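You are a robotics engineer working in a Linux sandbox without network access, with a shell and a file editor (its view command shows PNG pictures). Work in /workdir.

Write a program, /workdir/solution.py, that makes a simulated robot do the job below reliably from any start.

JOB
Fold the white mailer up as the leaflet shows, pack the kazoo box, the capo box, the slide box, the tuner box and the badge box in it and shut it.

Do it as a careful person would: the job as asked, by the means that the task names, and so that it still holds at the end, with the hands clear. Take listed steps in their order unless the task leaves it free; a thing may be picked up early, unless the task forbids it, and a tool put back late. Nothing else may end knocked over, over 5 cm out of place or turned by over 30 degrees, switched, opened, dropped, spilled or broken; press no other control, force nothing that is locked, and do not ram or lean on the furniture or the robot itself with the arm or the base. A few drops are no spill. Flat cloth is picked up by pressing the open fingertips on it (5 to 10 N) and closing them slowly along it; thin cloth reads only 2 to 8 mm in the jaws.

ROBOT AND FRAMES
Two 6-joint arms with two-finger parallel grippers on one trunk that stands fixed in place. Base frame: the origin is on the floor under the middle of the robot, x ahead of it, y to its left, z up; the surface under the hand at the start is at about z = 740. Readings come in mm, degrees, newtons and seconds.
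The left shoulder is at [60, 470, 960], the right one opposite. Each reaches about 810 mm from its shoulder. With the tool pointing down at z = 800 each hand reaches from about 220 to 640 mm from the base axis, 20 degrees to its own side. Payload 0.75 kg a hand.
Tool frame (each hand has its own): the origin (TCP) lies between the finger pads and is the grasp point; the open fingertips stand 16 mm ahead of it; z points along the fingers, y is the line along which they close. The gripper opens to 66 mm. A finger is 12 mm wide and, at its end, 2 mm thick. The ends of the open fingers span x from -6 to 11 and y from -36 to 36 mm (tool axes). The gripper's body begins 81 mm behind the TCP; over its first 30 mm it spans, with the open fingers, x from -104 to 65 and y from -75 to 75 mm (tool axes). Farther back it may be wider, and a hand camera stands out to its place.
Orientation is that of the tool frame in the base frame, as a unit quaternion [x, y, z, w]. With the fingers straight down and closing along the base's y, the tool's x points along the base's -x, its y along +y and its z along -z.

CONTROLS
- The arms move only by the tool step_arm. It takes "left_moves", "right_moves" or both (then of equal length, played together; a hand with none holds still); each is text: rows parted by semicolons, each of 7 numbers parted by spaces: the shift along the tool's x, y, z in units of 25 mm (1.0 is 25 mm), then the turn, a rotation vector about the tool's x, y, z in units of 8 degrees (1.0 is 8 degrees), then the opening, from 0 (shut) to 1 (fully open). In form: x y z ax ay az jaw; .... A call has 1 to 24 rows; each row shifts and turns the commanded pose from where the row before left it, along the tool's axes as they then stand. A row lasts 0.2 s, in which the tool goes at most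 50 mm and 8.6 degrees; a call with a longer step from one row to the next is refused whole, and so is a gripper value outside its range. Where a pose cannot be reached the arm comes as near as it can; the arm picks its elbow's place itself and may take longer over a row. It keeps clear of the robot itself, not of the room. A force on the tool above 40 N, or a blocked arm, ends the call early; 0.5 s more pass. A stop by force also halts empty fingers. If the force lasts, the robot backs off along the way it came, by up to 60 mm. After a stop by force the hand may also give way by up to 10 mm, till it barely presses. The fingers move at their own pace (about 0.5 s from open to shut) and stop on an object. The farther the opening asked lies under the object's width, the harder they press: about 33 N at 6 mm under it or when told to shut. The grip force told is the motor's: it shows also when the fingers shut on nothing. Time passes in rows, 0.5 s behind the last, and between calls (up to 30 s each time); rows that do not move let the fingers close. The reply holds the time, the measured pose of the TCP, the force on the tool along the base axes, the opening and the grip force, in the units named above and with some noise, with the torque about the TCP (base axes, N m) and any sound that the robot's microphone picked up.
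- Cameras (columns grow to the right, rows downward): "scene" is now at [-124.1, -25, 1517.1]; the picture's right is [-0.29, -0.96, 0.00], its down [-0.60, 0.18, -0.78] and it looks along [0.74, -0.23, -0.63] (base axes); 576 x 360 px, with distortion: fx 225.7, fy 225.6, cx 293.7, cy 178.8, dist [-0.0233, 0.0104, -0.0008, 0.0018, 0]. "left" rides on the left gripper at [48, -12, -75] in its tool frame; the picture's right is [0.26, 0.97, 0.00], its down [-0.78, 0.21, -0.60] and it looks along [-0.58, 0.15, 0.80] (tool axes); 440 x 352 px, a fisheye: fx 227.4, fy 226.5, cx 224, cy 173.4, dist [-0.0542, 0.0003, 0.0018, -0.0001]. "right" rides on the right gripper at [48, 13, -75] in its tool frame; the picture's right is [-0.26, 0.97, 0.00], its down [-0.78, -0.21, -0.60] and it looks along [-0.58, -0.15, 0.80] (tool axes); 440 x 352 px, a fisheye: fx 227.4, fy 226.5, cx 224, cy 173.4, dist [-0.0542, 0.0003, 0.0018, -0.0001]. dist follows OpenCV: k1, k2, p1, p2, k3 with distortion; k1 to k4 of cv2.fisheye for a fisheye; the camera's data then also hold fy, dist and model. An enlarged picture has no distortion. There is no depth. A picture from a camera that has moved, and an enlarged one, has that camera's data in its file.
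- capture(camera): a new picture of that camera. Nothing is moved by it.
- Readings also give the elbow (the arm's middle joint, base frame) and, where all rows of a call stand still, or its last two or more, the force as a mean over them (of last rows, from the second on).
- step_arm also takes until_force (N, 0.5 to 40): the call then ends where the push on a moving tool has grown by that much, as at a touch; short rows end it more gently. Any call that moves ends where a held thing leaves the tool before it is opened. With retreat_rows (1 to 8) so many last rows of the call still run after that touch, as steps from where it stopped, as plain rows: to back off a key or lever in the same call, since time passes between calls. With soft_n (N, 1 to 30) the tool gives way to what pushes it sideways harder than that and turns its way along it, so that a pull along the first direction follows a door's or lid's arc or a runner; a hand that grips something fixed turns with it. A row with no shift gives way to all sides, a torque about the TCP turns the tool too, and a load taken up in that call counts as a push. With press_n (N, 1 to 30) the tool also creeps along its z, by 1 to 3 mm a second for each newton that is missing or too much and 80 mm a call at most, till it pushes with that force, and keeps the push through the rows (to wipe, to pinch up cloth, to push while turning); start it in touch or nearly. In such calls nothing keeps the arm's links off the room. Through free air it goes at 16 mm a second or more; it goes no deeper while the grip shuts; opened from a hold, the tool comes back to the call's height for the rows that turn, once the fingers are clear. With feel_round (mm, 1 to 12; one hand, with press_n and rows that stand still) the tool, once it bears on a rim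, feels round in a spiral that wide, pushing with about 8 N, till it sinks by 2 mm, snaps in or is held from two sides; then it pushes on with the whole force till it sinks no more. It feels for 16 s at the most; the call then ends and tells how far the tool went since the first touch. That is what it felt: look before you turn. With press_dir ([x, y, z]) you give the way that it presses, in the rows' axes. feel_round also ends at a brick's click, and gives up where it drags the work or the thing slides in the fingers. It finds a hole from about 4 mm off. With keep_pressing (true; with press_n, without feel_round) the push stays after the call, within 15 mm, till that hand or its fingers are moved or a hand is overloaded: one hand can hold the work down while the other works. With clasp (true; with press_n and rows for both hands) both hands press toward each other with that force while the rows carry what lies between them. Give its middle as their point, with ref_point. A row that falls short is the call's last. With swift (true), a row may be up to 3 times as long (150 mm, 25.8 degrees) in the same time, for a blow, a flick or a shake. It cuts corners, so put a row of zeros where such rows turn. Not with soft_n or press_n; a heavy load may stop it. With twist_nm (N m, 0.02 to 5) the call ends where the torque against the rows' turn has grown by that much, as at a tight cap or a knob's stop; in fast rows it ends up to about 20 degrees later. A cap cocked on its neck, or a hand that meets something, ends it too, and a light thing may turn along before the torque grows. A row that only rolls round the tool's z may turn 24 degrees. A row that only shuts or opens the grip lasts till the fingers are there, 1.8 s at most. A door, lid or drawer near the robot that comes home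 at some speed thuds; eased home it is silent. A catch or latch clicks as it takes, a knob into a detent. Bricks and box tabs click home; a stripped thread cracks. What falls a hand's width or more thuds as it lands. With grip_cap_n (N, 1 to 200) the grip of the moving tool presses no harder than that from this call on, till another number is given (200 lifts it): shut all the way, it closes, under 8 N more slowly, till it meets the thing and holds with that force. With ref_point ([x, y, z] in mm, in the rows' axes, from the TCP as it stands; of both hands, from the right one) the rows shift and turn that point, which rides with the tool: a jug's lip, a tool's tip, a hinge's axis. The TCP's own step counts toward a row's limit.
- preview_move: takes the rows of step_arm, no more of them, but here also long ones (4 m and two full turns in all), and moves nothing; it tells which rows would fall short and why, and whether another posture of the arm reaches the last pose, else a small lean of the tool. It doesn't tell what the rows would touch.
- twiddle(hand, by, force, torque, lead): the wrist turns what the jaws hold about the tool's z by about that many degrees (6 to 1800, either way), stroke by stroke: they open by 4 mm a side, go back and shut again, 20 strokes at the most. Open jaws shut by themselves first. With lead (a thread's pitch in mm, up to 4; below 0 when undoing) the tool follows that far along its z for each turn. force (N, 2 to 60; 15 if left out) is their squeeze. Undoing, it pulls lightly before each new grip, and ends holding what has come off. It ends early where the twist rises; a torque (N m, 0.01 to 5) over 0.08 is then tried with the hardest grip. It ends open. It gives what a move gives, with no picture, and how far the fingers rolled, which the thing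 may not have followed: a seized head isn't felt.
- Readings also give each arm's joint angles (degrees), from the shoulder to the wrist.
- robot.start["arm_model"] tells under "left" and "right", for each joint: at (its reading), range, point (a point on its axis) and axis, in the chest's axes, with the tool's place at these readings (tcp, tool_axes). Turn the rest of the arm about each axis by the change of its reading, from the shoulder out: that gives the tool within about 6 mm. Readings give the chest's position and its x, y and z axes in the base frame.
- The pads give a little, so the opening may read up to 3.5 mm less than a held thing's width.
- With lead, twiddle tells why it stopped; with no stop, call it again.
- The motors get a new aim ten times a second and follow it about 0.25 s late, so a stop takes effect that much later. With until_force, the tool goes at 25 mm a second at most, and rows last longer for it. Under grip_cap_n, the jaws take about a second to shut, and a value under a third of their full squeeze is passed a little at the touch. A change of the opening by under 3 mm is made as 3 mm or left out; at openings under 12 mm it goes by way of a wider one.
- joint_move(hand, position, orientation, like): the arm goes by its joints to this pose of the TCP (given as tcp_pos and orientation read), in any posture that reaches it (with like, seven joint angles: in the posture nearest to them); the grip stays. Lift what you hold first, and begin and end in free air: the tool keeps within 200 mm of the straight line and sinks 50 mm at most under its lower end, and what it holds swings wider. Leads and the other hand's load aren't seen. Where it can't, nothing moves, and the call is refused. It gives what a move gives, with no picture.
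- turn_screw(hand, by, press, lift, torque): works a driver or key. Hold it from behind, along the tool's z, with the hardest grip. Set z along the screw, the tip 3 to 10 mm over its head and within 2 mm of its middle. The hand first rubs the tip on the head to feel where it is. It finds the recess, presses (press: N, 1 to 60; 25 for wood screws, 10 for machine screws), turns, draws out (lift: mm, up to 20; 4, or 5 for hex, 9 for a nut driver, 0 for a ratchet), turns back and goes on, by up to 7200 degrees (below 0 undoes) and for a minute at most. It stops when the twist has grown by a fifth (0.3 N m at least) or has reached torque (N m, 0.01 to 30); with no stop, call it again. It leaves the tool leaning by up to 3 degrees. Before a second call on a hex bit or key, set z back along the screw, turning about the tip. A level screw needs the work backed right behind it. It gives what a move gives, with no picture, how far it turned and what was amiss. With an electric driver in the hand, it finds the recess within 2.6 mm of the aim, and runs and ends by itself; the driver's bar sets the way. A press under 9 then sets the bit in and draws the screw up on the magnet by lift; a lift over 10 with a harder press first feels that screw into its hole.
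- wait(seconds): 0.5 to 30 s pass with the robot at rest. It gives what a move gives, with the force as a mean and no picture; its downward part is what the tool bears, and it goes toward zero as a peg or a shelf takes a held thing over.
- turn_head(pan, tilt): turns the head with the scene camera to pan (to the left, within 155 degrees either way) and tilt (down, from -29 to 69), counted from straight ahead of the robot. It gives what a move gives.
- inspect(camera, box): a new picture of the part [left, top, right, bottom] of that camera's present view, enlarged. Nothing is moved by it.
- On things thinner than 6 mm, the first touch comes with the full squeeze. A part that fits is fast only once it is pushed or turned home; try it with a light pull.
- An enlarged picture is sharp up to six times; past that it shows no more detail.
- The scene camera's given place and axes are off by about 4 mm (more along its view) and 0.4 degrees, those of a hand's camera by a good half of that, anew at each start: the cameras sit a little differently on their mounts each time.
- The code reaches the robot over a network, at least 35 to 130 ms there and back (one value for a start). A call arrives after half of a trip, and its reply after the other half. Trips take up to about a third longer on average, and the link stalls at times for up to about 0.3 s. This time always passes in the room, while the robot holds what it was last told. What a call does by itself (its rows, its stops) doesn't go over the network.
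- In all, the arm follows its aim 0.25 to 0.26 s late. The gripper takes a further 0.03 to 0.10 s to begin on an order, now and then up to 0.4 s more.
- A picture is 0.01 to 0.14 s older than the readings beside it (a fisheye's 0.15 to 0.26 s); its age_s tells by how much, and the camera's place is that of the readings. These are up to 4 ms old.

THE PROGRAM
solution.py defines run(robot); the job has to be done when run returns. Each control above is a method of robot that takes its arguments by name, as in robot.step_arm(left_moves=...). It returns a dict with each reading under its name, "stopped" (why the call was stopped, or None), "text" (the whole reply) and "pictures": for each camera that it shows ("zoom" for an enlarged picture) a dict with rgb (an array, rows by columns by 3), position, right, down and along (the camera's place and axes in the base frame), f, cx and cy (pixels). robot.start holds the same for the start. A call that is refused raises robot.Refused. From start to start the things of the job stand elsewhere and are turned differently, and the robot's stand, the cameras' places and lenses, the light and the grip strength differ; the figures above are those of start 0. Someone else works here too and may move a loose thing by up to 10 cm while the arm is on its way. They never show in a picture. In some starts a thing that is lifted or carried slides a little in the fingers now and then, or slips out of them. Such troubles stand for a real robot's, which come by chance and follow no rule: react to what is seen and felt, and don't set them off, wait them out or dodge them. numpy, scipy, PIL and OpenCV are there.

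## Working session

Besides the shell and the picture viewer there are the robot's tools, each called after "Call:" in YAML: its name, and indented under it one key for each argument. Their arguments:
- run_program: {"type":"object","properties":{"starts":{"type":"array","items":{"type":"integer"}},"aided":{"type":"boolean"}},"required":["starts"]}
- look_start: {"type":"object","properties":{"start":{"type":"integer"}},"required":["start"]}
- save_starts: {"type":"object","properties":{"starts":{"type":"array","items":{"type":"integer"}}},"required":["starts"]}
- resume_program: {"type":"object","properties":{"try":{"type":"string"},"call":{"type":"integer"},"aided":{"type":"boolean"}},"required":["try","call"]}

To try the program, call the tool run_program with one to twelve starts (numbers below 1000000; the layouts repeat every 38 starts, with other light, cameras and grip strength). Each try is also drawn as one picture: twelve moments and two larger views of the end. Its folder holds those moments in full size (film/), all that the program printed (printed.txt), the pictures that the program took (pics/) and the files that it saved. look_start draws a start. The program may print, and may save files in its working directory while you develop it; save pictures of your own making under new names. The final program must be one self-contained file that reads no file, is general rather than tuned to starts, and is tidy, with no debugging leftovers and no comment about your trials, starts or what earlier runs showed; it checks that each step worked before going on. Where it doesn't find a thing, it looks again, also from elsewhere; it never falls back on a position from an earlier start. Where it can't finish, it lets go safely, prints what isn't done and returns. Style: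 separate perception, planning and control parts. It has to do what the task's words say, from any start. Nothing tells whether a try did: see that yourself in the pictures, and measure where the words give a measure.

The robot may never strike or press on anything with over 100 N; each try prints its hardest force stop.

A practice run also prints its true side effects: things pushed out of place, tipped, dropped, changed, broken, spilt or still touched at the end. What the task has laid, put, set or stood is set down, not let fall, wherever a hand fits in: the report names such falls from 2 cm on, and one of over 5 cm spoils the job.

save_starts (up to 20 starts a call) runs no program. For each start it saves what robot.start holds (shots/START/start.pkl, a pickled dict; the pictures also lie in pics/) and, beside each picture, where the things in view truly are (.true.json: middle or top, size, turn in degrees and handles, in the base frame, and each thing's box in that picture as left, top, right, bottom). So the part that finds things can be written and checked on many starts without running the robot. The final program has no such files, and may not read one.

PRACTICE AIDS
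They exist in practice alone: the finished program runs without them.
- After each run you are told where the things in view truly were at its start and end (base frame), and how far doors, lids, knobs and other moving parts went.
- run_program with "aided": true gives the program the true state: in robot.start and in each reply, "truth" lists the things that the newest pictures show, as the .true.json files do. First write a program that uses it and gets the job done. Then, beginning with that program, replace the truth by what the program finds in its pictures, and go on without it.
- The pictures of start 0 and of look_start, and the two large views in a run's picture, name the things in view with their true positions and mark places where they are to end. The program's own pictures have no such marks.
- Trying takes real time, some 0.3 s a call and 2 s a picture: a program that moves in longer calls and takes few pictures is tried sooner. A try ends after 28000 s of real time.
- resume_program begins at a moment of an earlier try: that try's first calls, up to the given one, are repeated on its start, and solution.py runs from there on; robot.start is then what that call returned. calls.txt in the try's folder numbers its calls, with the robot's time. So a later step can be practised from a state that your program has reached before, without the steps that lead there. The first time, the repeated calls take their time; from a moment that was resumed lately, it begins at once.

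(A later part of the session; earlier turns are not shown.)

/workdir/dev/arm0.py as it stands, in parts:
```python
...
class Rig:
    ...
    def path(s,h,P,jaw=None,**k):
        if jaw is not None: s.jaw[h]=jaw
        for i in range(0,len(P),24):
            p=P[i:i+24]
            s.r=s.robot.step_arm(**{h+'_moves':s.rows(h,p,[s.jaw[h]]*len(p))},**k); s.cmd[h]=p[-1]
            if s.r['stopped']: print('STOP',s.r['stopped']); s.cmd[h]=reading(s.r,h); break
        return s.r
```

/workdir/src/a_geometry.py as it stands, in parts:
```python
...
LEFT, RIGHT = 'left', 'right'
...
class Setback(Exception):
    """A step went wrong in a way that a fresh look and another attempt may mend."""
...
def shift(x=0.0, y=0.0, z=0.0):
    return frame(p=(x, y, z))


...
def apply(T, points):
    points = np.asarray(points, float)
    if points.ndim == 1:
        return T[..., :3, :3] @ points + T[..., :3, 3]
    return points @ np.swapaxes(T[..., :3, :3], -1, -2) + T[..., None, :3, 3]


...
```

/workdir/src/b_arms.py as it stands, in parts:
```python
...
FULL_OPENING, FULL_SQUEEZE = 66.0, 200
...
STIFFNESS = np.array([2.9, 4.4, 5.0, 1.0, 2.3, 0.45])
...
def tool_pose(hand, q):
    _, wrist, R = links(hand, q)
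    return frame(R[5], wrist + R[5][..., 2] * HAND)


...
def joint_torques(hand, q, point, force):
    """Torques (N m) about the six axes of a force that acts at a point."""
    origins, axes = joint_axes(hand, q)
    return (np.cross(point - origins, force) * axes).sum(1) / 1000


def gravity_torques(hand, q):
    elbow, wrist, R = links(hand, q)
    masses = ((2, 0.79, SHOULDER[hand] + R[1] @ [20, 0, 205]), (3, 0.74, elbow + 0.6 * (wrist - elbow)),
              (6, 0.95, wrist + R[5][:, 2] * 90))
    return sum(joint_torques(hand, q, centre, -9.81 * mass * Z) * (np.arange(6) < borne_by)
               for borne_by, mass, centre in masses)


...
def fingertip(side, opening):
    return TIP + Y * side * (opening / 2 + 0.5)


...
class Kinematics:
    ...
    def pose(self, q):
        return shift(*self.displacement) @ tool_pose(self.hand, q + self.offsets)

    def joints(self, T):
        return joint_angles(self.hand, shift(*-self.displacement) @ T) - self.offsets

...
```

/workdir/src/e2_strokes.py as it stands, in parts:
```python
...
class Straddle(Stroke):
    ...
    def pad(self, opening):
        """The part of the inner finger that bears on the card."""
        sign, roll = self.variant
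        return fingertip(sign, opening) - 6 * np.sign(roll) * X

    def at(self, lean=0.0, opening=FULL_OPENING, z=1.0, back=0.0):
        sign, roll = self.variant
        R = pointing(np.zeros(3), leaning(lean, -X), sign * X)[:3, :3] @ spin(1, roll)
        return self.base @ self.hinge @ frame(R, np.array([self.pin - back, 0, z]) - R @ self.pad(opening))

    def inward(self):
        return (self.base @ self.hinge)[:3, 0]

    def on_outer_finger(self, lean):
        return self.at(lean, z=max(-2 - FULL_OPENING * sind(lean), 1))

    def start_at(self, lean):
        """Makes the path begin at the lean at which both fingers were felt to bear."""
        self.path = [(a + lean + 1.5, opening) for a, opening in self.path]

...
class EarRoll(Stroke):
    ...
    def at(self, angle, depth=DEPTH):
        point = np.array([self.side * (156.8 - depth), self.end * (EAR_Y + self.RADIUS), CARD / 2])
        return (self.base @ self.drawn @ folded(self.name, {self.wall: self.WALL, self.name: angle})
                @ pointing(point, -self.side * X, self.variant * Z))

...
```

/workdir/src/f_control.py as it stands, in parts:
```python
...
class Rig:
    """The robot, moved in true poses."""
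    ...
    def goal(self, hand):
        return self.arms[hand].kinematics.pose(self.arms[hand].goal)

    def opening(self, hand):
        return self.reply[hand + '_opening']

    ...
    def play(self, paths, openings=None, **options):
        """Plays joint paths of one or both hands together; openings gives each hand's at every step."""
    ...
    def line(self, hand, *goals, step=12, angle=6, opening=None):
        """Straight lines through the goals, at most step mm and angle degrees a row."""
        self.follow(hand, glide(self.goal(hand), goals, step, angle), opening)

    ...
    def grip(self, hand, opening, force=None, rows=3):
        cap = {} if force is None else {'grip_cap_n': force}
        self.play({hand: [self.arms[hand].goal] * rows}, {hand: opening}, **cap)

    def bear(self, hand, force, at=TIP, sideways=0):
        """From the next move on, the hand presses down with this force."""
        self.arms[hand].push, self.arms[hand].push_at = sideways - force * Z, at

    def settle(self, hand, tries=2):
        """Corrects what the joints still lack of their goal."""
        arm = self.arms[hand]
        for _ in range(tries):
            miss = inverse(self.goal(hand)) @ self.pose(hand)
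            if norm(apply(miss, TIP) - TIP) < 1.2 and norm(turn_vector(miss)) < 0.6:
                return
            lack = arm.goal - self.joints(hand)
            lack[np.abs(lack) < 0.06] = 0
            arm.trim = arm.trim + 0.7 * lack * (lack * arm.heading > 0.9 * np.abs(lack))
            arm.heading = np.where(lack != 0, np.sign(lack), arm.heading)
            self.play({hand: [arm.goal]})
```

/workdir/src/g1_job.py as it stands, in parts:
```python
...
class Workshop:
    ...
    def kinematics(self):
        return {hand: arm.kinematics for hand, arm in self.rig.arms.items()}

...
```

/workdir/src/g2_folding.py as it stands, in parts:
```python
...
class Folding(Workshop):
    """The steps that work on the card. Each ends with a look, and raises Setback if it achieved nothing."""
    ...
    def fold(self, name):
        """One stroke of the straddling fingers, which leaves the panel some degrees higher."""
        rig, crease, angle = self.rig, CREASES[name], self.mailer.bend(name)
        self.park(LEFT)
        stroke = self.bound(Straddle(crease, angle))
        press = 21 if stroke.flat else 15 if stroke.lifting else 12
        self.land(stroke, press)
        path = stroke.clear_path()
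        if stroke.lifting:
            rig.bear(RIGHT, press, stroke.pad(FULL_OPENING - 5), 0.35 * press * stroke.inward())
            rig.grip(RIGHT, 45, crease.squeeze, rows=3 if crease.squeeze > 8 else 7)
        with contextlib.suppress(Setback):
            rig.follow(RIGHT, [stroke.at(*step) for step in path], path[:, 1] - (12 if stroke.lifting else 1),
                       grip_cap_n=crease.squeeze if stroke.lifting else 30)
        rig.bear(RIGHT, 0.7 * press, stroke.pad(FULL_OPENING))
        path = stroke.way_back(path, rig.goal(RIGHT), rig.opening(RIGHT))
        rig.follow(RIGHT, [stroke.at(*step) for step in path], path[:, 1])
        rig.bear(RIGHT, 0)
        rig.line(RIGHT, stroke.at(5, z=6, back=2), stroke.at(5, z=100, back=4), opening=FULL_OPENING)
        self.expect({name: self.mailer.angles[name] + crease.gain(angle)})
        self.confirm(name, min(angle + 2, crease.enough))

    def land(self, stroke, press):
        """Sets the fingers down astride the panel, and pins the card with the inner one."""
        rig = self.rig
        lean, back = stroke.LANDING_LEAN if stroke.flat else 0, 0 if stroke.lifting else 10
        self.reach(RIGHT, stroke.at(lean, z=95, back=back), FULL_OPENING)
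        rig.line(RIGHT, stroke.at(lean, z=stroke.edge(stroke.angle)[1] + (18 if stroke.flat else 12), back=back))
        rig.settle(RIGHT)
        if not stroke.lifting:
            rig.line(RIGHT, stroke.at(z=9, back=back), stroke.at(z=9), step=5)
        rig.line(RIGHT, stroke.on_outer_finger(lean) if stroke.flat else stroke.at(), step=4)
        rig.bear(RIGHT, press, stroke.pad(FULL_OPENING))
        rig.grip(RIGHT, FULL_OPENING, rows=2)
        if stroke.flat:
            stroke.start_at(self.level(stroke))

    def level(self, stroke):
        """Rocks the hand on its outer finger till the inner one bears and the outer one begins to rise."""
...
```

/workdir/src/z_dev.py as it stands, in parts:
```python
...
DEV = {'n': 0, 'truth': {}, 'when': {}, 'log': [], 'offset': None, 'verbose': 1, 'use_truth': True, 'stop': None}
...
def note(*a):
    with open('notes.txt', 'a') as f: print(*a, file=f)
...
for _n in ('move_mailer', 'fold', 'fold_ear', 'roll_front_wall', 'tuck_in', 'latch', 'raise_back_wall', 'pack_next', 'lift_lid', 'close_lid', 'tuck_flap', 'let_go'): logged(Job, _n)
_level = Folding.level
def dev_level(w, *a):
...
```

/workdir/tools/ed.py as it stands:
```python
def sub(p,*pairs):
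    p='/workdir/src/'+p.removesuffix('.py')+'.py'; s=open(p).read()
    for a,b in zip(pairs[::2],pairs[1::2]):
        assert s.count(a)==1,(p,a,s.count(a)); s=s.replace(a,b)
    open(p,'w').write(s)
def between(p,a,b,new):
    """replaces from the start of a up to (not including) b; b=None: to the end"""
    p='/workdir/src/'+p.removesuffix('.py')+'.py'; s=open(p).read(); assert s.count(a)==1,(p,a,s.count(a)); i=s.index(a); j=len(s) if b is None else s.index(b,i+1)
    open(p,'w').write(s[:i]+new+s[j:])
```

```bash
cd /workdir; for s in 0 11 21; do echo == $s; awk '/^pack_next/{p=1} /^close_lid/{p=0} p' runs/072_start$s/notes.txt | grep -v "^  look\|^pack_next" | cut -c1-100 | awk '/^  box/{ if ($3==last && $0 !~ /tilt/) next; last=$3} {print}' | head -30; done; sed -n 834,847p runs/072_start21/calls.txt; cat src/e4_packing.py
```

```text
== 0
  box 776 kazoo box [612.5  31.1 231.3] 749.0 
  box 777 capo box [558.3  79.8 224.3] 749.0 
  box 778 slide box [503.1 128.6 233.3] 749.0 
  box 779 tuner box [474.7 212.5 225.3] 749.0 
  box 780 badge box [416.  146.2 232.3] 749.0 
  pick kazoo box right lean 45 to [ 542.6 -178.1  272.9] tray
  box 782 kazoo box [612.5  31.1 231.3] 749.0 
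  box 802 capo box [558.3  79.8 224.3] 749.0 
  pick capo box right lean 45 to [ 489.7 -209.1  274. ] tray
  box 826 slide box [503.1 128.6 233.3] 749.0 
  pick slide box left lean 24 to [415.   0. 240.] relay
  pick slide box right lean 12 to [ 428.2 -214.2   92.6] tray
  box 866 tuner box [474.7 212.5 225.3] 749.0 
  pick tuner box left lean 0 to [390.   0. 270.] relay
  pick tuner box right lean 0 to [ 421.9 -143.6  182.8] tray
  box 909 badge box [416.  146.2 232.3] 749.0 
  pick badge box left lean 12 to [390. -25. 270.] relay
  pick badge box right lean 0 to [ 487.6 -134.3  272.8] tray
  box 948 kazoo box [ 550.4 -174.2  271.3] 743.0 
  box 949 capo box [ 492.6 -204.5  272.3] 743.0 
  box 950 slide box [ 421.6 -214.8   93.3] 743.0 
  box 951 tuner box [ 420.3 -143.8  183.3] 743.0 
  box 952 badge box [ 482.3 -136.5  273.3] 743.0 
== 11
  box 827 kazoo box [338.9 187.1  80.4] 749.0 
  box 828 capo box [410.1 170.5  72.4] 749.0 
  box 829 slide box [481.2 153.   82.4] 749.0 
  box 830 tuner box [546.6  93.4  74.4] 749.0 
  box 831 badge box [566.  178.5  81.4] 749.0 
  pick kazoo box left lean 0 to [340.  25.  90.] relay
  box 834 kazoo box [338.9 187.1  80.4] 749.0 
  pick kazoo box right lean 12 to [ 527.8 -132.7  100.5] tray
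SETBACK the kazoo box is not held
let_go @858 t=1436
  pick kazoo box right lean 12 to [ 527.8 -132.7  100.5] tray
  box 887 capo box [410.1 170.5  72.4] 749.0 
  pick capo box left lean 0 to [390.  25.  60.] relay
  pick capo box right lean 12 to [ 475.8 -169.8  100.5] tray
  box 930 slide box [481.2 153.   81.4] 749.0 
  pick slide box left lean 0 to [340.  25.  90.] relay
  pick slide box right lean 0 to [ 412.1 -187.8  280.5] tray
  box 973 tuner box [546.6  93.4  73.4] 749.0 
  pick tuner box left lean 24 to [390.   0.  90.] relay
  pick tuner box right lean 0 to [ 398.3 -118.9   10.4] tray
  box 1016 badge box [566.  179.5  81.4] 749.0 
  pick badge box left lean 24 to [415.  25.  60.] relay
  pick badge box right lean 12 to [ 462.1 -101.   280.4] tray
  box 1057 kazoo box [ 526.  -131.7  100.4] 743.0 
  box 1058 capo box [ 474.2 -167.1  100.4] 743.0 
  box 1059 slide box [ 410.4 -191.5  280.4] 743.0 
  box 1060 tuner box [ 398.9 -120.5   11.4] 743.0 
  box 1061 badge box [ 460.8 -106.1  280.4] 743.0 
== 21
  box 751 kazoo box [397.8 201.2   9.2] 749.0 
  box 752 capo box [405.1 129.2   2.2] 749.0 
  box 753 slide box [412.4  56.2  11.2] 749.0 
  box 754 tuner box [376.7 -24.9   3.2] 749.0 
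  box 755 badge box [464.7 -15.5  10.2] 749.0 
  pick kazoo box left lean 12 to [240.  50.   0.] relay
  box 757 kazoo box [397.8 201.2   9.2] 749.0 
  pick kazoo box right lean 12 to [ 478.7 -205.4  272.9] tray
  box 794 capo box [405.1 129.2   2.2] 749.0 
  pick capo box left lean 0 to [265.  50.  30.] relay
  pick capo box right lean 0 to [ 424.3 -234.5  273.2] tray
  box 833 slide box [412.4  56.2  11.2] 749.0 
  pick slide box right lean 35 to [ 358.7 -244.1  273.2] tray
SETBACK the slide box is not held
let_go @845 t=1458
  box 850 slide box [412.7 -25.8  27.2] 749.0  tilt 31
  pick slide box right lean 0 to [ 358.7 -244.1  273.2] tray
  box 853 slide box [412.7 -25.8  27.2] 749.0  tilt 31
SETBACK the fingers did not get down beside the slide box
let_go @857 t=1479
  box 864 slide box [416.7 -20.7   9.2] 749.0  tilt 24
  pick slide box right lean 0 to [ 358.7 -244.1  273.2] tray
  box 867 slide box [416.7 -20.7   9.2] 749.0  tilt 24
  box 885 tuner box [371.7 -22.9   0.2] 749.0 
  pick tuner box right lean 0 to [ 354.8 -174.3  183.2] tray
  box 906 badge box [477.7 -12.5  14.2] 749.0 
  pick badge box right lean 24 to [ 420.3 -164.6  273.2] tray
  box 926 kazoo box [ 479.5 -206.5  272.2] 743.0 
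  box 927 capo box [ 422.6 -236.7  273.2] 743.0 
  box 928 slide box [ 359.7 -245.   273.2] 743.0 
834 1440.7 s step_arm
835 1441.6 s step_arm
836 1441.7 s inspect
837 1443.2 s step_arm
838 1444.2 s step_arm
839 1445.0 s step_arm
840 1446.9 s step_arm
841 1449.5 s step_arm
842 1451.5 s step_arm
843 1454.6 s step_arm
844 1455.4 s joint_move
845 1458.2 s step_arm
846 1463.7 s step_arm
847 1466.1 s step_arm
# ======================================================================================================
# Planning: bringing a box to its slot
# ======================================================================================================

CARRY_HEIGHT, FINGER_PLAY = 72.0, 18.0
RELAY_PLACES = grid(span(240, 540, 25), span(-150, 250, 25), span(0, 330, 30))


@dataclass
class Transfer:
    hand: str
    grasp: np.ndarray       # the tool's pose in the box's frame
    width: float
    goal: np.ndarray        # the box's pose at the end
    into_tray: bool


def grasps_of(size):
    """Tool poses in a box's frame, with the width between the fingers and the lean of the hand."""
    options = [(along, across, lean, sign) for along, across in ((X, Y), (Y, X)) if across @ size < FULL_OPENING - FINGER_PLAY
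               for lean in (0, 12, -12, 24, -24, 35, -35, 45, -45, 54, -54) for sign in (1, -1)]
    poses = [pointing(along * (8 * sind(lean) - along @ size * np.trunc(lean / 34) * 0.2) + (5.5 + 4 * abs(sind(lean))) * Z,
                      leaning(lean, along), sign * across)
             for along, across, lean, sign in options]
    return np.array(poses), np.array([option[1] @ size for option in options]), np.array([option[2] for option in options])


def slot_poses(item, mailer):
    """The ways in which a box may lie in its slot."""
    turns = (90, 270, 0, 180) if item.size[0] - item.size[1] < 8 else (90, 270)
    return mailer.pose @ lying([(*item.slot, yaw) for yaw in turns], CARD)


class TransferPlanner:
    """Finds a hand that can take a box to its slot, or else to a place from which the other hand can."""
    GOOD = 7.0

    def __init__(self, arms, room, survey, mailer, box, others):
        self.arms, self.room, self.survey, self.mailer, self.box = arms, room, survey, mailer, box
        self.grasps, self.widths, self.leans = grasps_of(box.size)
        self.obstacles = cKDTree(np.vstack([apply(mailer.pose, shell(mailer.angles))] + [other.skin() for other in others]))

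    def merits(self, hand, boxes):
        """How well a hand gets at boxes that lie at these poses, for each of them and each grasp."""
        poses = boxes[:, None] @ self.grasps
        paths = np.stack([poses, shift(z=CARRY_HEIGHT / 2) @ poses, shift(z=CARRY_HEIGHT) @ poses], 2)
        merits = np.minimum(joint_leeway(joint_path(self.arms[hand], paths)).min(2), AMPLE)
        for width in set(self.widths):
            some = (merits > -3) & (self.widths == width)
            body = apply(poses[some], HAND_SPHERES[:, :3])
            body = np.minimum(self.room.clearance(body), body[..., 2] - TABLE) - HAND_SPHERES[:, 3]
            spheres = np.vstack([HAND_SPHERES, finger_spheres(width + FINGER_PLAY)])
            free = self.obstacles.query(apply(paths[some], spheres[:, :3]), distance_upper_bound=60)[0] - spheres[:, 3]
            merits[some] = np.minimum(merits[some], np.minimum(body.min(1) / 2, free.min((1, 2)) + 4))
        return merits - 0.06 * np.abs(self.leans)

    def relay_poses(self):
        """Free places on the table and on the board."""
        rim = apply(lying(RELAY_PLACES), grid((-0.5, 0, 0.5), (-0.5, 0.5), [0]) * (self.box.size + 24))
        rows, columns = np.moveaxis(np.rint(map_cells(rim)).astype(int), -1, 0)
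        on_board = self.survey.board[rows, columns].all(1)
        on_table = (self.room.clearance(rim + 3 * Z).min(1) > 0) & (self.room.inset(rim).min(1) > 10)
        under_card = map_mask(cv2.convexHull(apply(self.mailer.pose, shell(self.mailer.angles))[:, :2].astype(np.float32))[:, 0])
        free = (on_board | on_table) & ~under_card[rows, columns].any(1) & (self.obstacles.query(rim + 18 * Z)[0].min(1) > 18)
        return lying(RELAY_PLACES[free], TABLE + BOARD_HEIGHT * on_board[free, None])

    def plan(self):
        slots, relays = slot_poses(self.box.item, self.mailer), self.relay_poses()
        taking = {hand: self.merits(hand, self.box.pose[None]) for hand in SIDE}
        putting = {hand: self.merits(hand, slots) for hand in SIDE}
        options = [(np.minimum(taking[hand], putting[hand]), hand, slots) for hand in SIDE]
        if max(merits.max() for merits, _, _ in options) < self.GOOD and len(relays):
            at_relay = {hand: self.merits(hand, relays) for hand in SIDE}
            onward = np.max([np.minimum(at_relay[hand], putting[hand].max(0)).max(1) for hand in SIDE], 0)
            detour = norm((relays - self.box.pose)[:, :3, 3]) / 200 + norm(turn_vector(relays @ inverse(self.box.pose))) / 200
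            options += [(np.minimum(np.minimum(taking[hand], at_relay[hand]), onward[:, None]) - 3 - detour[:, None], hand, relays)
                        for hand in SIDE]
        merits, hand, goals = max(options, key=lambda option: option[0].max())
        if merits.max() < -11:
            raise Setback(f'the {self.box.item.name} is out of reach')
        goal, grasp = np.unravel_index(merits.argmax(), merits.shape)
        return Transfer(hand, self.grasps[grasp], self.widths[grasp], goals[goal], goals is slots)
```

```bash
cd /workdir; for r in 065 066 067; do echo == $r; grep -v "^  look" runs/$r*/notes.txt | awk '{ if ($0 ~ /lean -[0-5]/ && $0 ~ /g 0/) next; print }' | head -24 | cut -c1-120; done; grep -h -A40 -m1 "fold near wing" runs/072_start0/notes.txt | grep -v level | cut -c1-60 | paste - - - | head -30
```

```text
== 065
fold near wall @107 t=193
    112 lean -6.4 in [ 9.1 20.4] out [-57.5  13. ] d 66.0 g 0 F [-0. -0.  4.] 
    113 lean -6.5 in [8.6 8.5] out [-57.6   1.1] d 65.6 g 0 F [-0. -6.  9.] 
    114 lean -6.6 in [8.8 8.3] out [-57.4   1. ] d 65.6 g 0 F [ 0. -2. 20.] 
    115 lean -6.6 in [8.7 8.1] out [-57.5   0.8] d 65.6 g 0 F [ 1. -2. 21.] 
  level -3.0
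    123 lean -2.7 in [6.7 3.9] out [-54.6   1.1] d 60.4 g 10 F [-1. -9. 20.] 
    124 lean 7.2 in [7.  3.7] out [-53.6  11.3] d 60.0 g 8 F [-5. -8. 19.] 
    125 lean 18.9 in [5.8 4.1] out [-41.   20.2] d 48.4 g 0 F [-0. -4. 15.] 
    126 lean 30.7 in [6.3 4.4] out [-35.5  29.3] d 47.6 g 0 F [-4. -8. 14.] 
    127 lean 32.5 in [6.3 4.1] out [-34.3  30. ] d 47.2 g 0 F [-4. -8. 15.] 
    128 lean 33.2 in [6.4 4.3] out [-47.7  39.5] d 63.6 g 0 F [ 3.  8. 10.] 
    129 lean 8.1 in [5.6 3.7] out [-58.8  12.7] d 64.0 g 0 F [-1.  7. 12.] 
SETBACK the near wall stands at 0 degrees only
let_go @133 t=227
fold near wall @136 t=230
    141 lean -6.4 in [ 8.7 21.3] out [-57.5  14. ] d 65.6 g 0 F [0. 1. 3.] 
    142 lean -6.5 in [8.5 8.5] out [-57.7   1.1] d 65.6 g 0 F [-3. -7.  6.] 
    143 lean -6.4 in [8.5 8. ] out [-57.7   1. ] d 65.6 g 0 F [-0. -2. 17.] 
    144 lean -6.4 in [8.3 8. ] out [-57.5   1. ] d 65.2 g 0 F [-1. -3. 20.] 
  level -2.5
    153 lean -2.3 in [8.  3.8] out [-53.8   1.1] d 60.8 g 8 F [ 1. -9. 20.] 
    154 lean 7.6 in [8.1 3.9] out [-52.8  11.9] d 60.4 g 9 F [-2. -7. 18.] 
    155 lean 19.1 in [7.5 4.3] out [-40.   20.8] d 49.2 g 0 F [-1. -6. 15.] 
== 066
fold near wall @107 t=193
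    113 lean -6.5 in [ 9.4 20.6] out [-57.1  13. ] d 66.0 g 0 F [0. 2. 4.] 0 tilt 0
    115 lean -6.6 in [9.1 8.6] out [-57.4   1. ] d 66.0 g 0 F [-1. -6. 11.] 0 tilt 0
    117 lean -6.2 in [8.4 7.6] out [-57.1   1. ] d 64.8 g 0 F [ 2. -1. 22.] 0 tilt 0
    119 lean -6.1 in [8.4 7.6] out [-57.1   1. ] d 64.8 g 0 F [ 2. -2. 23.] 0 tilt 0
  level -1.5
    141 lean -0.6 in [2.8 3.6] out [-54.2   2.7] d 56.0 g 11 F [-2. -6. 19.] 1 tilt 0
    143 lean 10.0 in [3.2 3.7] out [-52.6  13.1] d 55.6 g 10 F [-6. -7. 21.] 13 tilt 0
    145 lean 22.1 in [0.3 3.6] out [-43.6  21.4] d 46.4 g 0 F [-6. -6. 13.] 2 tilt 0
    147 lean 33.7 in [3.  3.7] out [-36.1  29.8] d 46.0 g 0 F [-7. -5. 11.] 2 tilt 0
    149 lean 34.0 in [7.4 3.2] out [-46.2  39.2] d 63.6 g 0 F [3. 8. 7.] 2 tilt 0
    151 lean 8.8 in [7. 4.] out [-58.1  13.9] d 64.8 g 0 F [1. 7. 9.] 3 tilt 0
fold near wall @155 t=237
    158 lean -6.6 in [ 8.5 22.8] out [-57.7  15.4] d 65.6 g 0 F [1. 3. 3.] 3 tilt 0
    160 lean -6.7 in [8.5 8.9] out [-57.6   1.2] d 65.6 g 0 F [ 0. -4.  7.] 3 tilt 0
    162 lean -6.4 in [8.1 7.8] out [-57.3   1. ] d 64.8 g 0 F [ 1. -1. 20.] 3 tilt 0
    164 lean -6.4 in [8.2 7.8] out [-57.2   1. ] d 64.8 g 0 F [ 1. -1. 21.] 3 tilt 0
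  level -1.5
    186 lean -0.8 in [-1.5  3.8] out [-53.7   3. ] d 51.2 g 12 F [-4. -6. 17.] 4 tilt 0
    188 lean 10.0 in [-1.   3.9] out [-52.4  12.8] d 51.2 g 4 F [-8. -7. 17.] 14 tilt 0
    190 lean 22.1 in [-0.3  4.3] out [-48.7  23.9] d 51.2 g 3 F [-9. -8. 17.] 25 tilt 0
    192 lean 33.7 in [2.9 4.4] out [-39.9  32.9] d 50.4 g 4 F [-9. -6. 15.] 36 tilt 0
    194 lean 28.9 in [7.3 3.4] out [-49.6  34.7] d 64.0 g 0 F [2. 7. 8.] 12 tilt 0
    196 lean 8.6 in [6.5 3.7] out [-58.6  13.6] d 64.8 g 0 F [-1.  4. 10.] 12 tilt 0
== 067
fold far wall @107 t=193
    113 lean -6.4 in [ 9.4 18.7] out [-57.2  11.3] d 66.0 g 0 F [-3. -2.  4.] 0 tilt 0
    115 lean -6.5 in [ 8.9 16.8] out [-57.7   9.2] d 66.0 g 0 F [-2. -1.  3.] 0 tilt 0
    117 lean -6.9 in [10.5 16.4] out [-56.    8.4] d 66.0 g 0 F [-5. -4. -4.] 0 tilt 0
    119 lean -6.8 in [9.5 8.4] out [-55.9   0.7] d 64.8 g 0 F [ 3.  4. 12.] 0 tilt 0
    121 lean -6.3 in [8.  7.2] out [-56.2   0.1] d 63.6 g 0 F [ 0. -2. 30.] 0 tilt 0
    123 lean -6.3 in [8.  7.2] out [-56.3   0.2] d 63.6 g 0 F [ 1. -0. 29.] 0 tilt 0
  level -3.25
    145 lean -2.7 in [-3.1  2.8] out [-54.4   0.4] d 50.4 g 10 F [ 2.  4. 18.] 0 tilt 0
    147 lean 7.2 in [0.2 3.1] out [-50.8   9.5] d 50.4 g 2 F [-10.  -6.  14.] 0 tilt 0
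    149 lean 18.8 in [0.2 3.3] out [-45.   18.7] d 46.8 g 0 F [-11.  -5.  11.] 0 tilt 0
    151 lean 30.7 in [2.3 3.5] out [-38.5  27.6] d 46.4 g 0 F [-9. -6.  9.] 0 tilt 0
    153 lean 32.0 in [3.5 3.3] out [-37.1  28.6] d 46.8 g 0 F [-8. -4. 10.] 0 tilt 0
    155 lean 32.8 in [5.  3.2] out [-49.3  38.2] d 63.6 g 0 F [-1.  2. 13.] 0 tilt 0
    157 lean 7.9 in [5.5 2.9] out [-59.3  12. ] d 64.4 g 0 F [ 2.  5. 14.] 0 tilt 0
SETBACK the far wall stands at 0 degrees only
let_go @161 t=238
fold far wall @164 t=241
    170 lean -6.4 in [ 9.3 17.9] out [-56.9  10.6] d 65.6 g 0 F [-2. -2.  3.] 0 tilt 0
    172 lean -6.7 in [10.3 16.4] out [-55.9   8.5] d 65.6 g 0 F [2. 1. 2.] 0 tilt 0
    174 lean -6.8 in [10.2 16.4] out [-55.9   8.6] d 65.6 g 0 F [-7. -6. -5.] 0 tilt 0
    176 lean -6.6 in [8.4 8.1] out [-56.9   0.6] d 64.8 g 0 F [ 2.  3. 11.] 0 tilt 0
    178 lean -6.2 in [7.2 7.4] out [-57.    0.4] d 63.6 g 0 F [ 6.  3. 26.] 0 tilt 0
    180 lean -6.2 in [7.3 7.3] out [-57.    0.3] d 63.6 g 0 F [ 6.  3. 26.] 0 tilt 0
fold near wing @482 t=846	  look 484 (467,-179,190.0)  	  look 506 (467,-179,190.0) nwg=19 
fold near wing @507 t=877	  look 519 (472,-175,191.0) nwg=35 	fold near wing @520 t=903
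  look 533 (475,-173,191.1) nwg=58 	fold near wing @534 t=930	  look 548 (479,-172,191.4) nwg=90 
move_mailer [ 485. -165.  166.] @549 t=958	  look 551 (479,-172,191.5)  	  look 560 (482,-166,166.0)  
fold far wing @561 t=974	  look 564 (482,-166,166.0)  	  look 584 (478,-166,165.8) fwg=14 
fold far wing @585 t=1012	  look 597 (472,-162,163.0) fwg=25 	fold far wing @598 t=1037
  look 610 (467,-157,160.3) fwg=36 	fold far wing @611 t=1063	  look 624 (467,-158,160.0) fwg=65 
fold far wing @625 t=1090	  look 635 (462,-156,159.1) fwg=88 	move_mailer [ 470. -180.  178.] @636 t=1114
  look 638 (462,-156,159.0)  	  look 648 (468,-180,177.7)  	fold flap @649 t=1131
  look 651 (468,-180,177.7)  	  look 672 (469,-178,177.4) fl=19 	fold flap @673 t=1162
  look 685 (471,-166,177.3) fl=35 	fold flap @686 t=1187	  look 699 (471,-166,177.1) fl=60 
fold flap @700 t=1214	  look 712 (473,-161,177.1) fl=75 	move_mailer [ 470. -180.  184.] @713 t=1236
  look 716 (473,-161,177.2)  	  look 726 (467,-181,183.7)  	
```

```bash
cd /workdir; python3 - <<'E'
import sys; sys.path.insert(0,'tools')
from ed import *
sub('f_control','''    def settle(self, hand, tries=2):''','''    def touch_down(self, hand, force, at):
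        """Presses down till the motors tell of this force, and takes the height reached for the goal.

        Returns how far that lies above the former goal, and the push that keeps up the force there.
        """
        arm, push = self.arms[hand], 0.0
        for _ in range(7):
            lack = force - self.reply[hand + '_contact_force'][2]
            if lack < 2.5:
                break
            push += min(0.8 * lack, 11)
            self.bear(hand, push, at)
            self.play({hand: [arm.goal]})
        tips = [fingertip(side, self.opening(hand)) for side in (1, -1)]
        rise = apply(self.pose(hand), tips)[:, 2].min() - apply(self.goal(hand), tips)[:, 2].min()
        arm.goal = arm.kinematics.joints(shift(z=rise) @ self.goal(hand))
        push = np.clip(push + rise / compliance(hand, arm.goal, at), force - 16, force + 3)
        self.bear(hand, push, at)
        return rise, push

    def settle(self, hand, tries=2):''')
sub('b_arms','''def gravity_torques(''','''def compliance(hand, q, part):
    """By how many millimetres a part of the hand gives upward for each newton."""
    torques = joint_torques(hand, q, apply(tool_pose(hand, q), part), Z)
    return 1000 * np.radians(torques @ (torques / STIFFNESS))


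def gravity_torques(''')
sub('g2_folding','''        press = 21 if stroke.flat else 15 if stroke.lifting else 12
        self.land(stroke, press)
''','''        press = self.land(stroke, 28 if stroke.flat else 23 if stroke.lifting else 19)
''','''0.35 * press * stroke.inward())''','''(7 if stroke.flat else 5) * stroke.inward())''',
'''    def land(self, stroke, press):
        """Sets the fingers down astride the panel, and pins the card with the inner one."""''','''    def land(self, stroke, force):
        """Sets the fingers down astride the panel and pins the card with the inner one. Returns the push for that."""''',
'''        rig.line(RIGHT, stroke.on_outer_finger(lean) if stroke.flat else stroke.at(), step=4)
        rig.bear(RIGHT, press, stroke.pad(FULL_OPENING))
        rig.grip(RIGHT, FULL_OPENING, rows=2)
        if stroke.flat:
            stroke.start_at(self.level(stroke))
''','''        rig.line(RIGHT, shift(z=2.5) @ (stroke.on_outer_finger(lean) if stroke.flat else stroke.at()), step=4)
        rise, push = rig.touch_down(RIGHT, force, stroke.pad(FULL_OPENING))
        if abs(rise) > 8:
            raise Setback('the fingers did not come down where the table should be')
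        stroke.base = shift(z=2.5 + rise) @ stroke.base
        if stroke.flat:
            stroke.start_at(self.level(stroke))
        return push
''')
sub('z_dev','''_level = Folding.level''','''_touch = Rig.touch_down
def dev_touch(rig, h, f, at):
    n = DEV['n']; r = _touch(rig, h, f, at); note('  touch rise %.1f push %.0f reads %.0f in %d' % (*r, rig.reply[h + '_contact_force'][2], DEV['n'] - n)); return r
Rig.touch_down = dev_touch
_level = Folding.level''')
E
sed -n 56,84p src/b_arms.py; sed -n 110,195p src/e3_stations.py
```

```text
def joint_axes(hand, q):
    """A point on each joint's axis, and its direction."""
    elbow, wrist, R = links(hand, q)
    side, shoulder = SIDE[hand], SHOULDER[hand]
    return (np.array([shoulder, shoulder, elbow, wrist, wrist, wrist]),
            np.array([side * Z, R[0][:, 1], R[0][:, 1], side * R[2][:, 2], R[3][:, 1], side * R[5][:, 2]]))


def joint_torques(hand, q, point, force):
    """Torques (N m) about the six axes of a force that acts at a point."""
    origins, axes = joint_axes(hand, q)
    return (np.cross(point - origins, force) * axes).sum(1) / 1000


def compliance(hand, q, part):
    """By how many millimetres a part of the hand gives upward for each newton."""
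    torques = joint_torques(hand, q, apply(tool_pose(hand, q), part), Z)
    return 1000 * np.radians(torques @ (torques / STIFFNESS))


def gravity_torques(hand, q):
    elbow, wrist, R = links(hand, q)
    masses = ((2, 0.79, SHOULDER[hand] + R[1] @ [20, 0, 205]), (3, 0.74, elbow + 0.6 * (wrist - elbow)),
              (6, 0.95, wrist + R[5][:, 2] * 90))
    return sum(joint_torques(hand, q, centre, -9.81 * mass * Z) * (np.arange(6) < borne_by)
               for borne_by, mass, centre in masses)


def finger_spheres(opening):

class StationPlanner:
    """Chooses places for the mailer that suit a step, and as many of the following steps as may be."""
    PLACES = grid(span(290, 560, 15), span(-510, -90, 15), span(154, 214, 6))
    ENOUGH, GOOD = 1.0, 6.0
    WELL_IN_VIEW = -380

    def __init__(self, arms, survey):
        self.arms, self.tables = arms, {}
        self.full_room, self.cleared_room = Room(survey), Room(survey, BOARD_HEIGHT)

    def room(self, step):
        return self.cleared_room if step in ('packing', 'lid') else self.full_room

    def leeway(self, step, places, angles):
        return task_for(step, angles).leeway(self.arms, self.room(step), places, angles)

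    def suits(self, step, mailer):
        return self.leeway(step, mailer.place[None], mailer.angles)[0]

    def outlook(self, step, angles):
        """For every place, how many of the following steps could be done there too."""
        angles, count, still = dict(angles), 0, 1.0
        for name in list(AGENDA)[list(AGENDA).index(step):]:
            if name != step:
                if name not in self.tables:
                    self.tables[name] = self.leeway(name, self.PLACES, angles)
                still = np.minimum(still, np.clip(self.tables[name] / self.GOOD, 0, 1))
                count = count + still
            angles.update(AGENDA[name])
        return count

    @staticmethod
    def routes(room, mailer, goal, stopovers):
        """The freest ways to the goal, straight or by one of the stopovers, each with what it lacks of room."""
        detours = norm((stopovers - mailer.place) * [1, 1, 3]) + norm((stopovers - goal) * [1, 1, 3])
        middles = np.vstack([(mailer.place + goal) / 2, stopovers[np.argsort(detours)[:360:3]]])
        ways = np.concatenate([np.linspace(mailer.place, middles, 6, axis=1), np.linspace(middles, goal, 6, axis=1)[:, 1:]], 1)
        leeway = card_leeway(room, ways.reshape(-1, 3), mailer.angles).reshape(len(ways), -1)
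        lack = np.minimum(leeway.min(1) - min(leeway[0, 0] - 1.5, leeway[0, -1] - 1, 1), 0)
        return [(ways[i], lack[i]) for i in np.argsort(-lack, kind='stable')[:12]]

    def mover(self, room, mailer, route):
        """A bound stroke that takes the mailer along a route, and its leeway."""
        moves = inverse(mailer.pose) @ lying(route)
        strokes = [WallGrip(side, y, min(mailer.angles[f'{side} wall'] + 10, 89), moves)
                   for y in (15, -15, 45, -45) for side in SIDES if mailer.angles[f'{side} wall'] > 55] or [Drag(moves)]
        merits = [stroke.merits(self.arms, room, mailer.pose[None]).max() - 0.3 * i for i, stroke in enumerate(strokes)]
        return strokes[np.argmax(merits)].bind(self.arms, room, mailer.pose), max(merits)

    def choose(self, steps, mailer):
        """One of the steps, and the move that has to come before it, if any."""
        leeways = {step: self.suits(step, mailer) for step in steps}
        for step in sorted(steps, key=lambda step: mailer.angles.get(step, 0) < 5):
            if leeways[step] >= self.ENOUGH:
                return step, None
        moves = {step: move for step in steps for move in [self.next_move(step, mailer)] if move}
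        step = max(steps, key=leeways.get)
        if leeways[step] > -6 and all(move.leeway < leeways[step] + 2 for move in moves.values()):
            return step, None
        if not moves:
            raise Setback(f'there is no room to work on the {step}')
        return max(moves.items(), key=lambda pair: pair[1].worth)

    def next_move(self, step, mailer):
        """The best place for a step that the mailer can be taken to, or None."""
        room = self.room(step)
        can_turn = max(mailer.angles[f'{side} wall'] for side in SIDES) > 55
        places = self.PLACES if can_turn else np.unique(self.PLACES * [1, 1, 0] + Z * mailer.place[2], axis=0)
        leeway = self.leeway(step, places, mailer.angles)
        worth = 2 * np.minimum(leeway, self.GOOD) + 0.3 * leeway - 0.008 * norm((places - mailer.place) * [1, 1, 2])
        worth += 0.03 * np.minimum(places[:, 1] - self.WELL_IN_VIEW, 0) + (self.outlook(step, mailer.angles) if can_turn else 0)
        stopovers = places[card_leeway(room, places, mailer.angles) > 2]
        makeshift, least = None, -6
        for i in np.argsort(-worth)[:15]:
            nearby = places[i] + (grid(span(-9, 9, 3), span(-9, 9, 4.5), span(-4, 4, 2) if can_turn else [0])
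                                  if -8 < leeway[i] < self.GOOD else np.zeros((1, 3)))
            finer = self.leeway(step, nearby, mailer.angles)
            for route, lack in self.routes(room, mailer, nearby[finer.argmax()], stopovers) if finer.max() > least else []:
                stroke, merit = self.mover(room, mailer, route)
                tightest = min(merit, lack, finer.max())
                if tightest > least:
                    makeshift, least = Move(worth[i] + 2 * tightest, finer.max(), route[-1], stroke), tightest
                if tightest == 0:
                    return makeshift
        return makeshift
```

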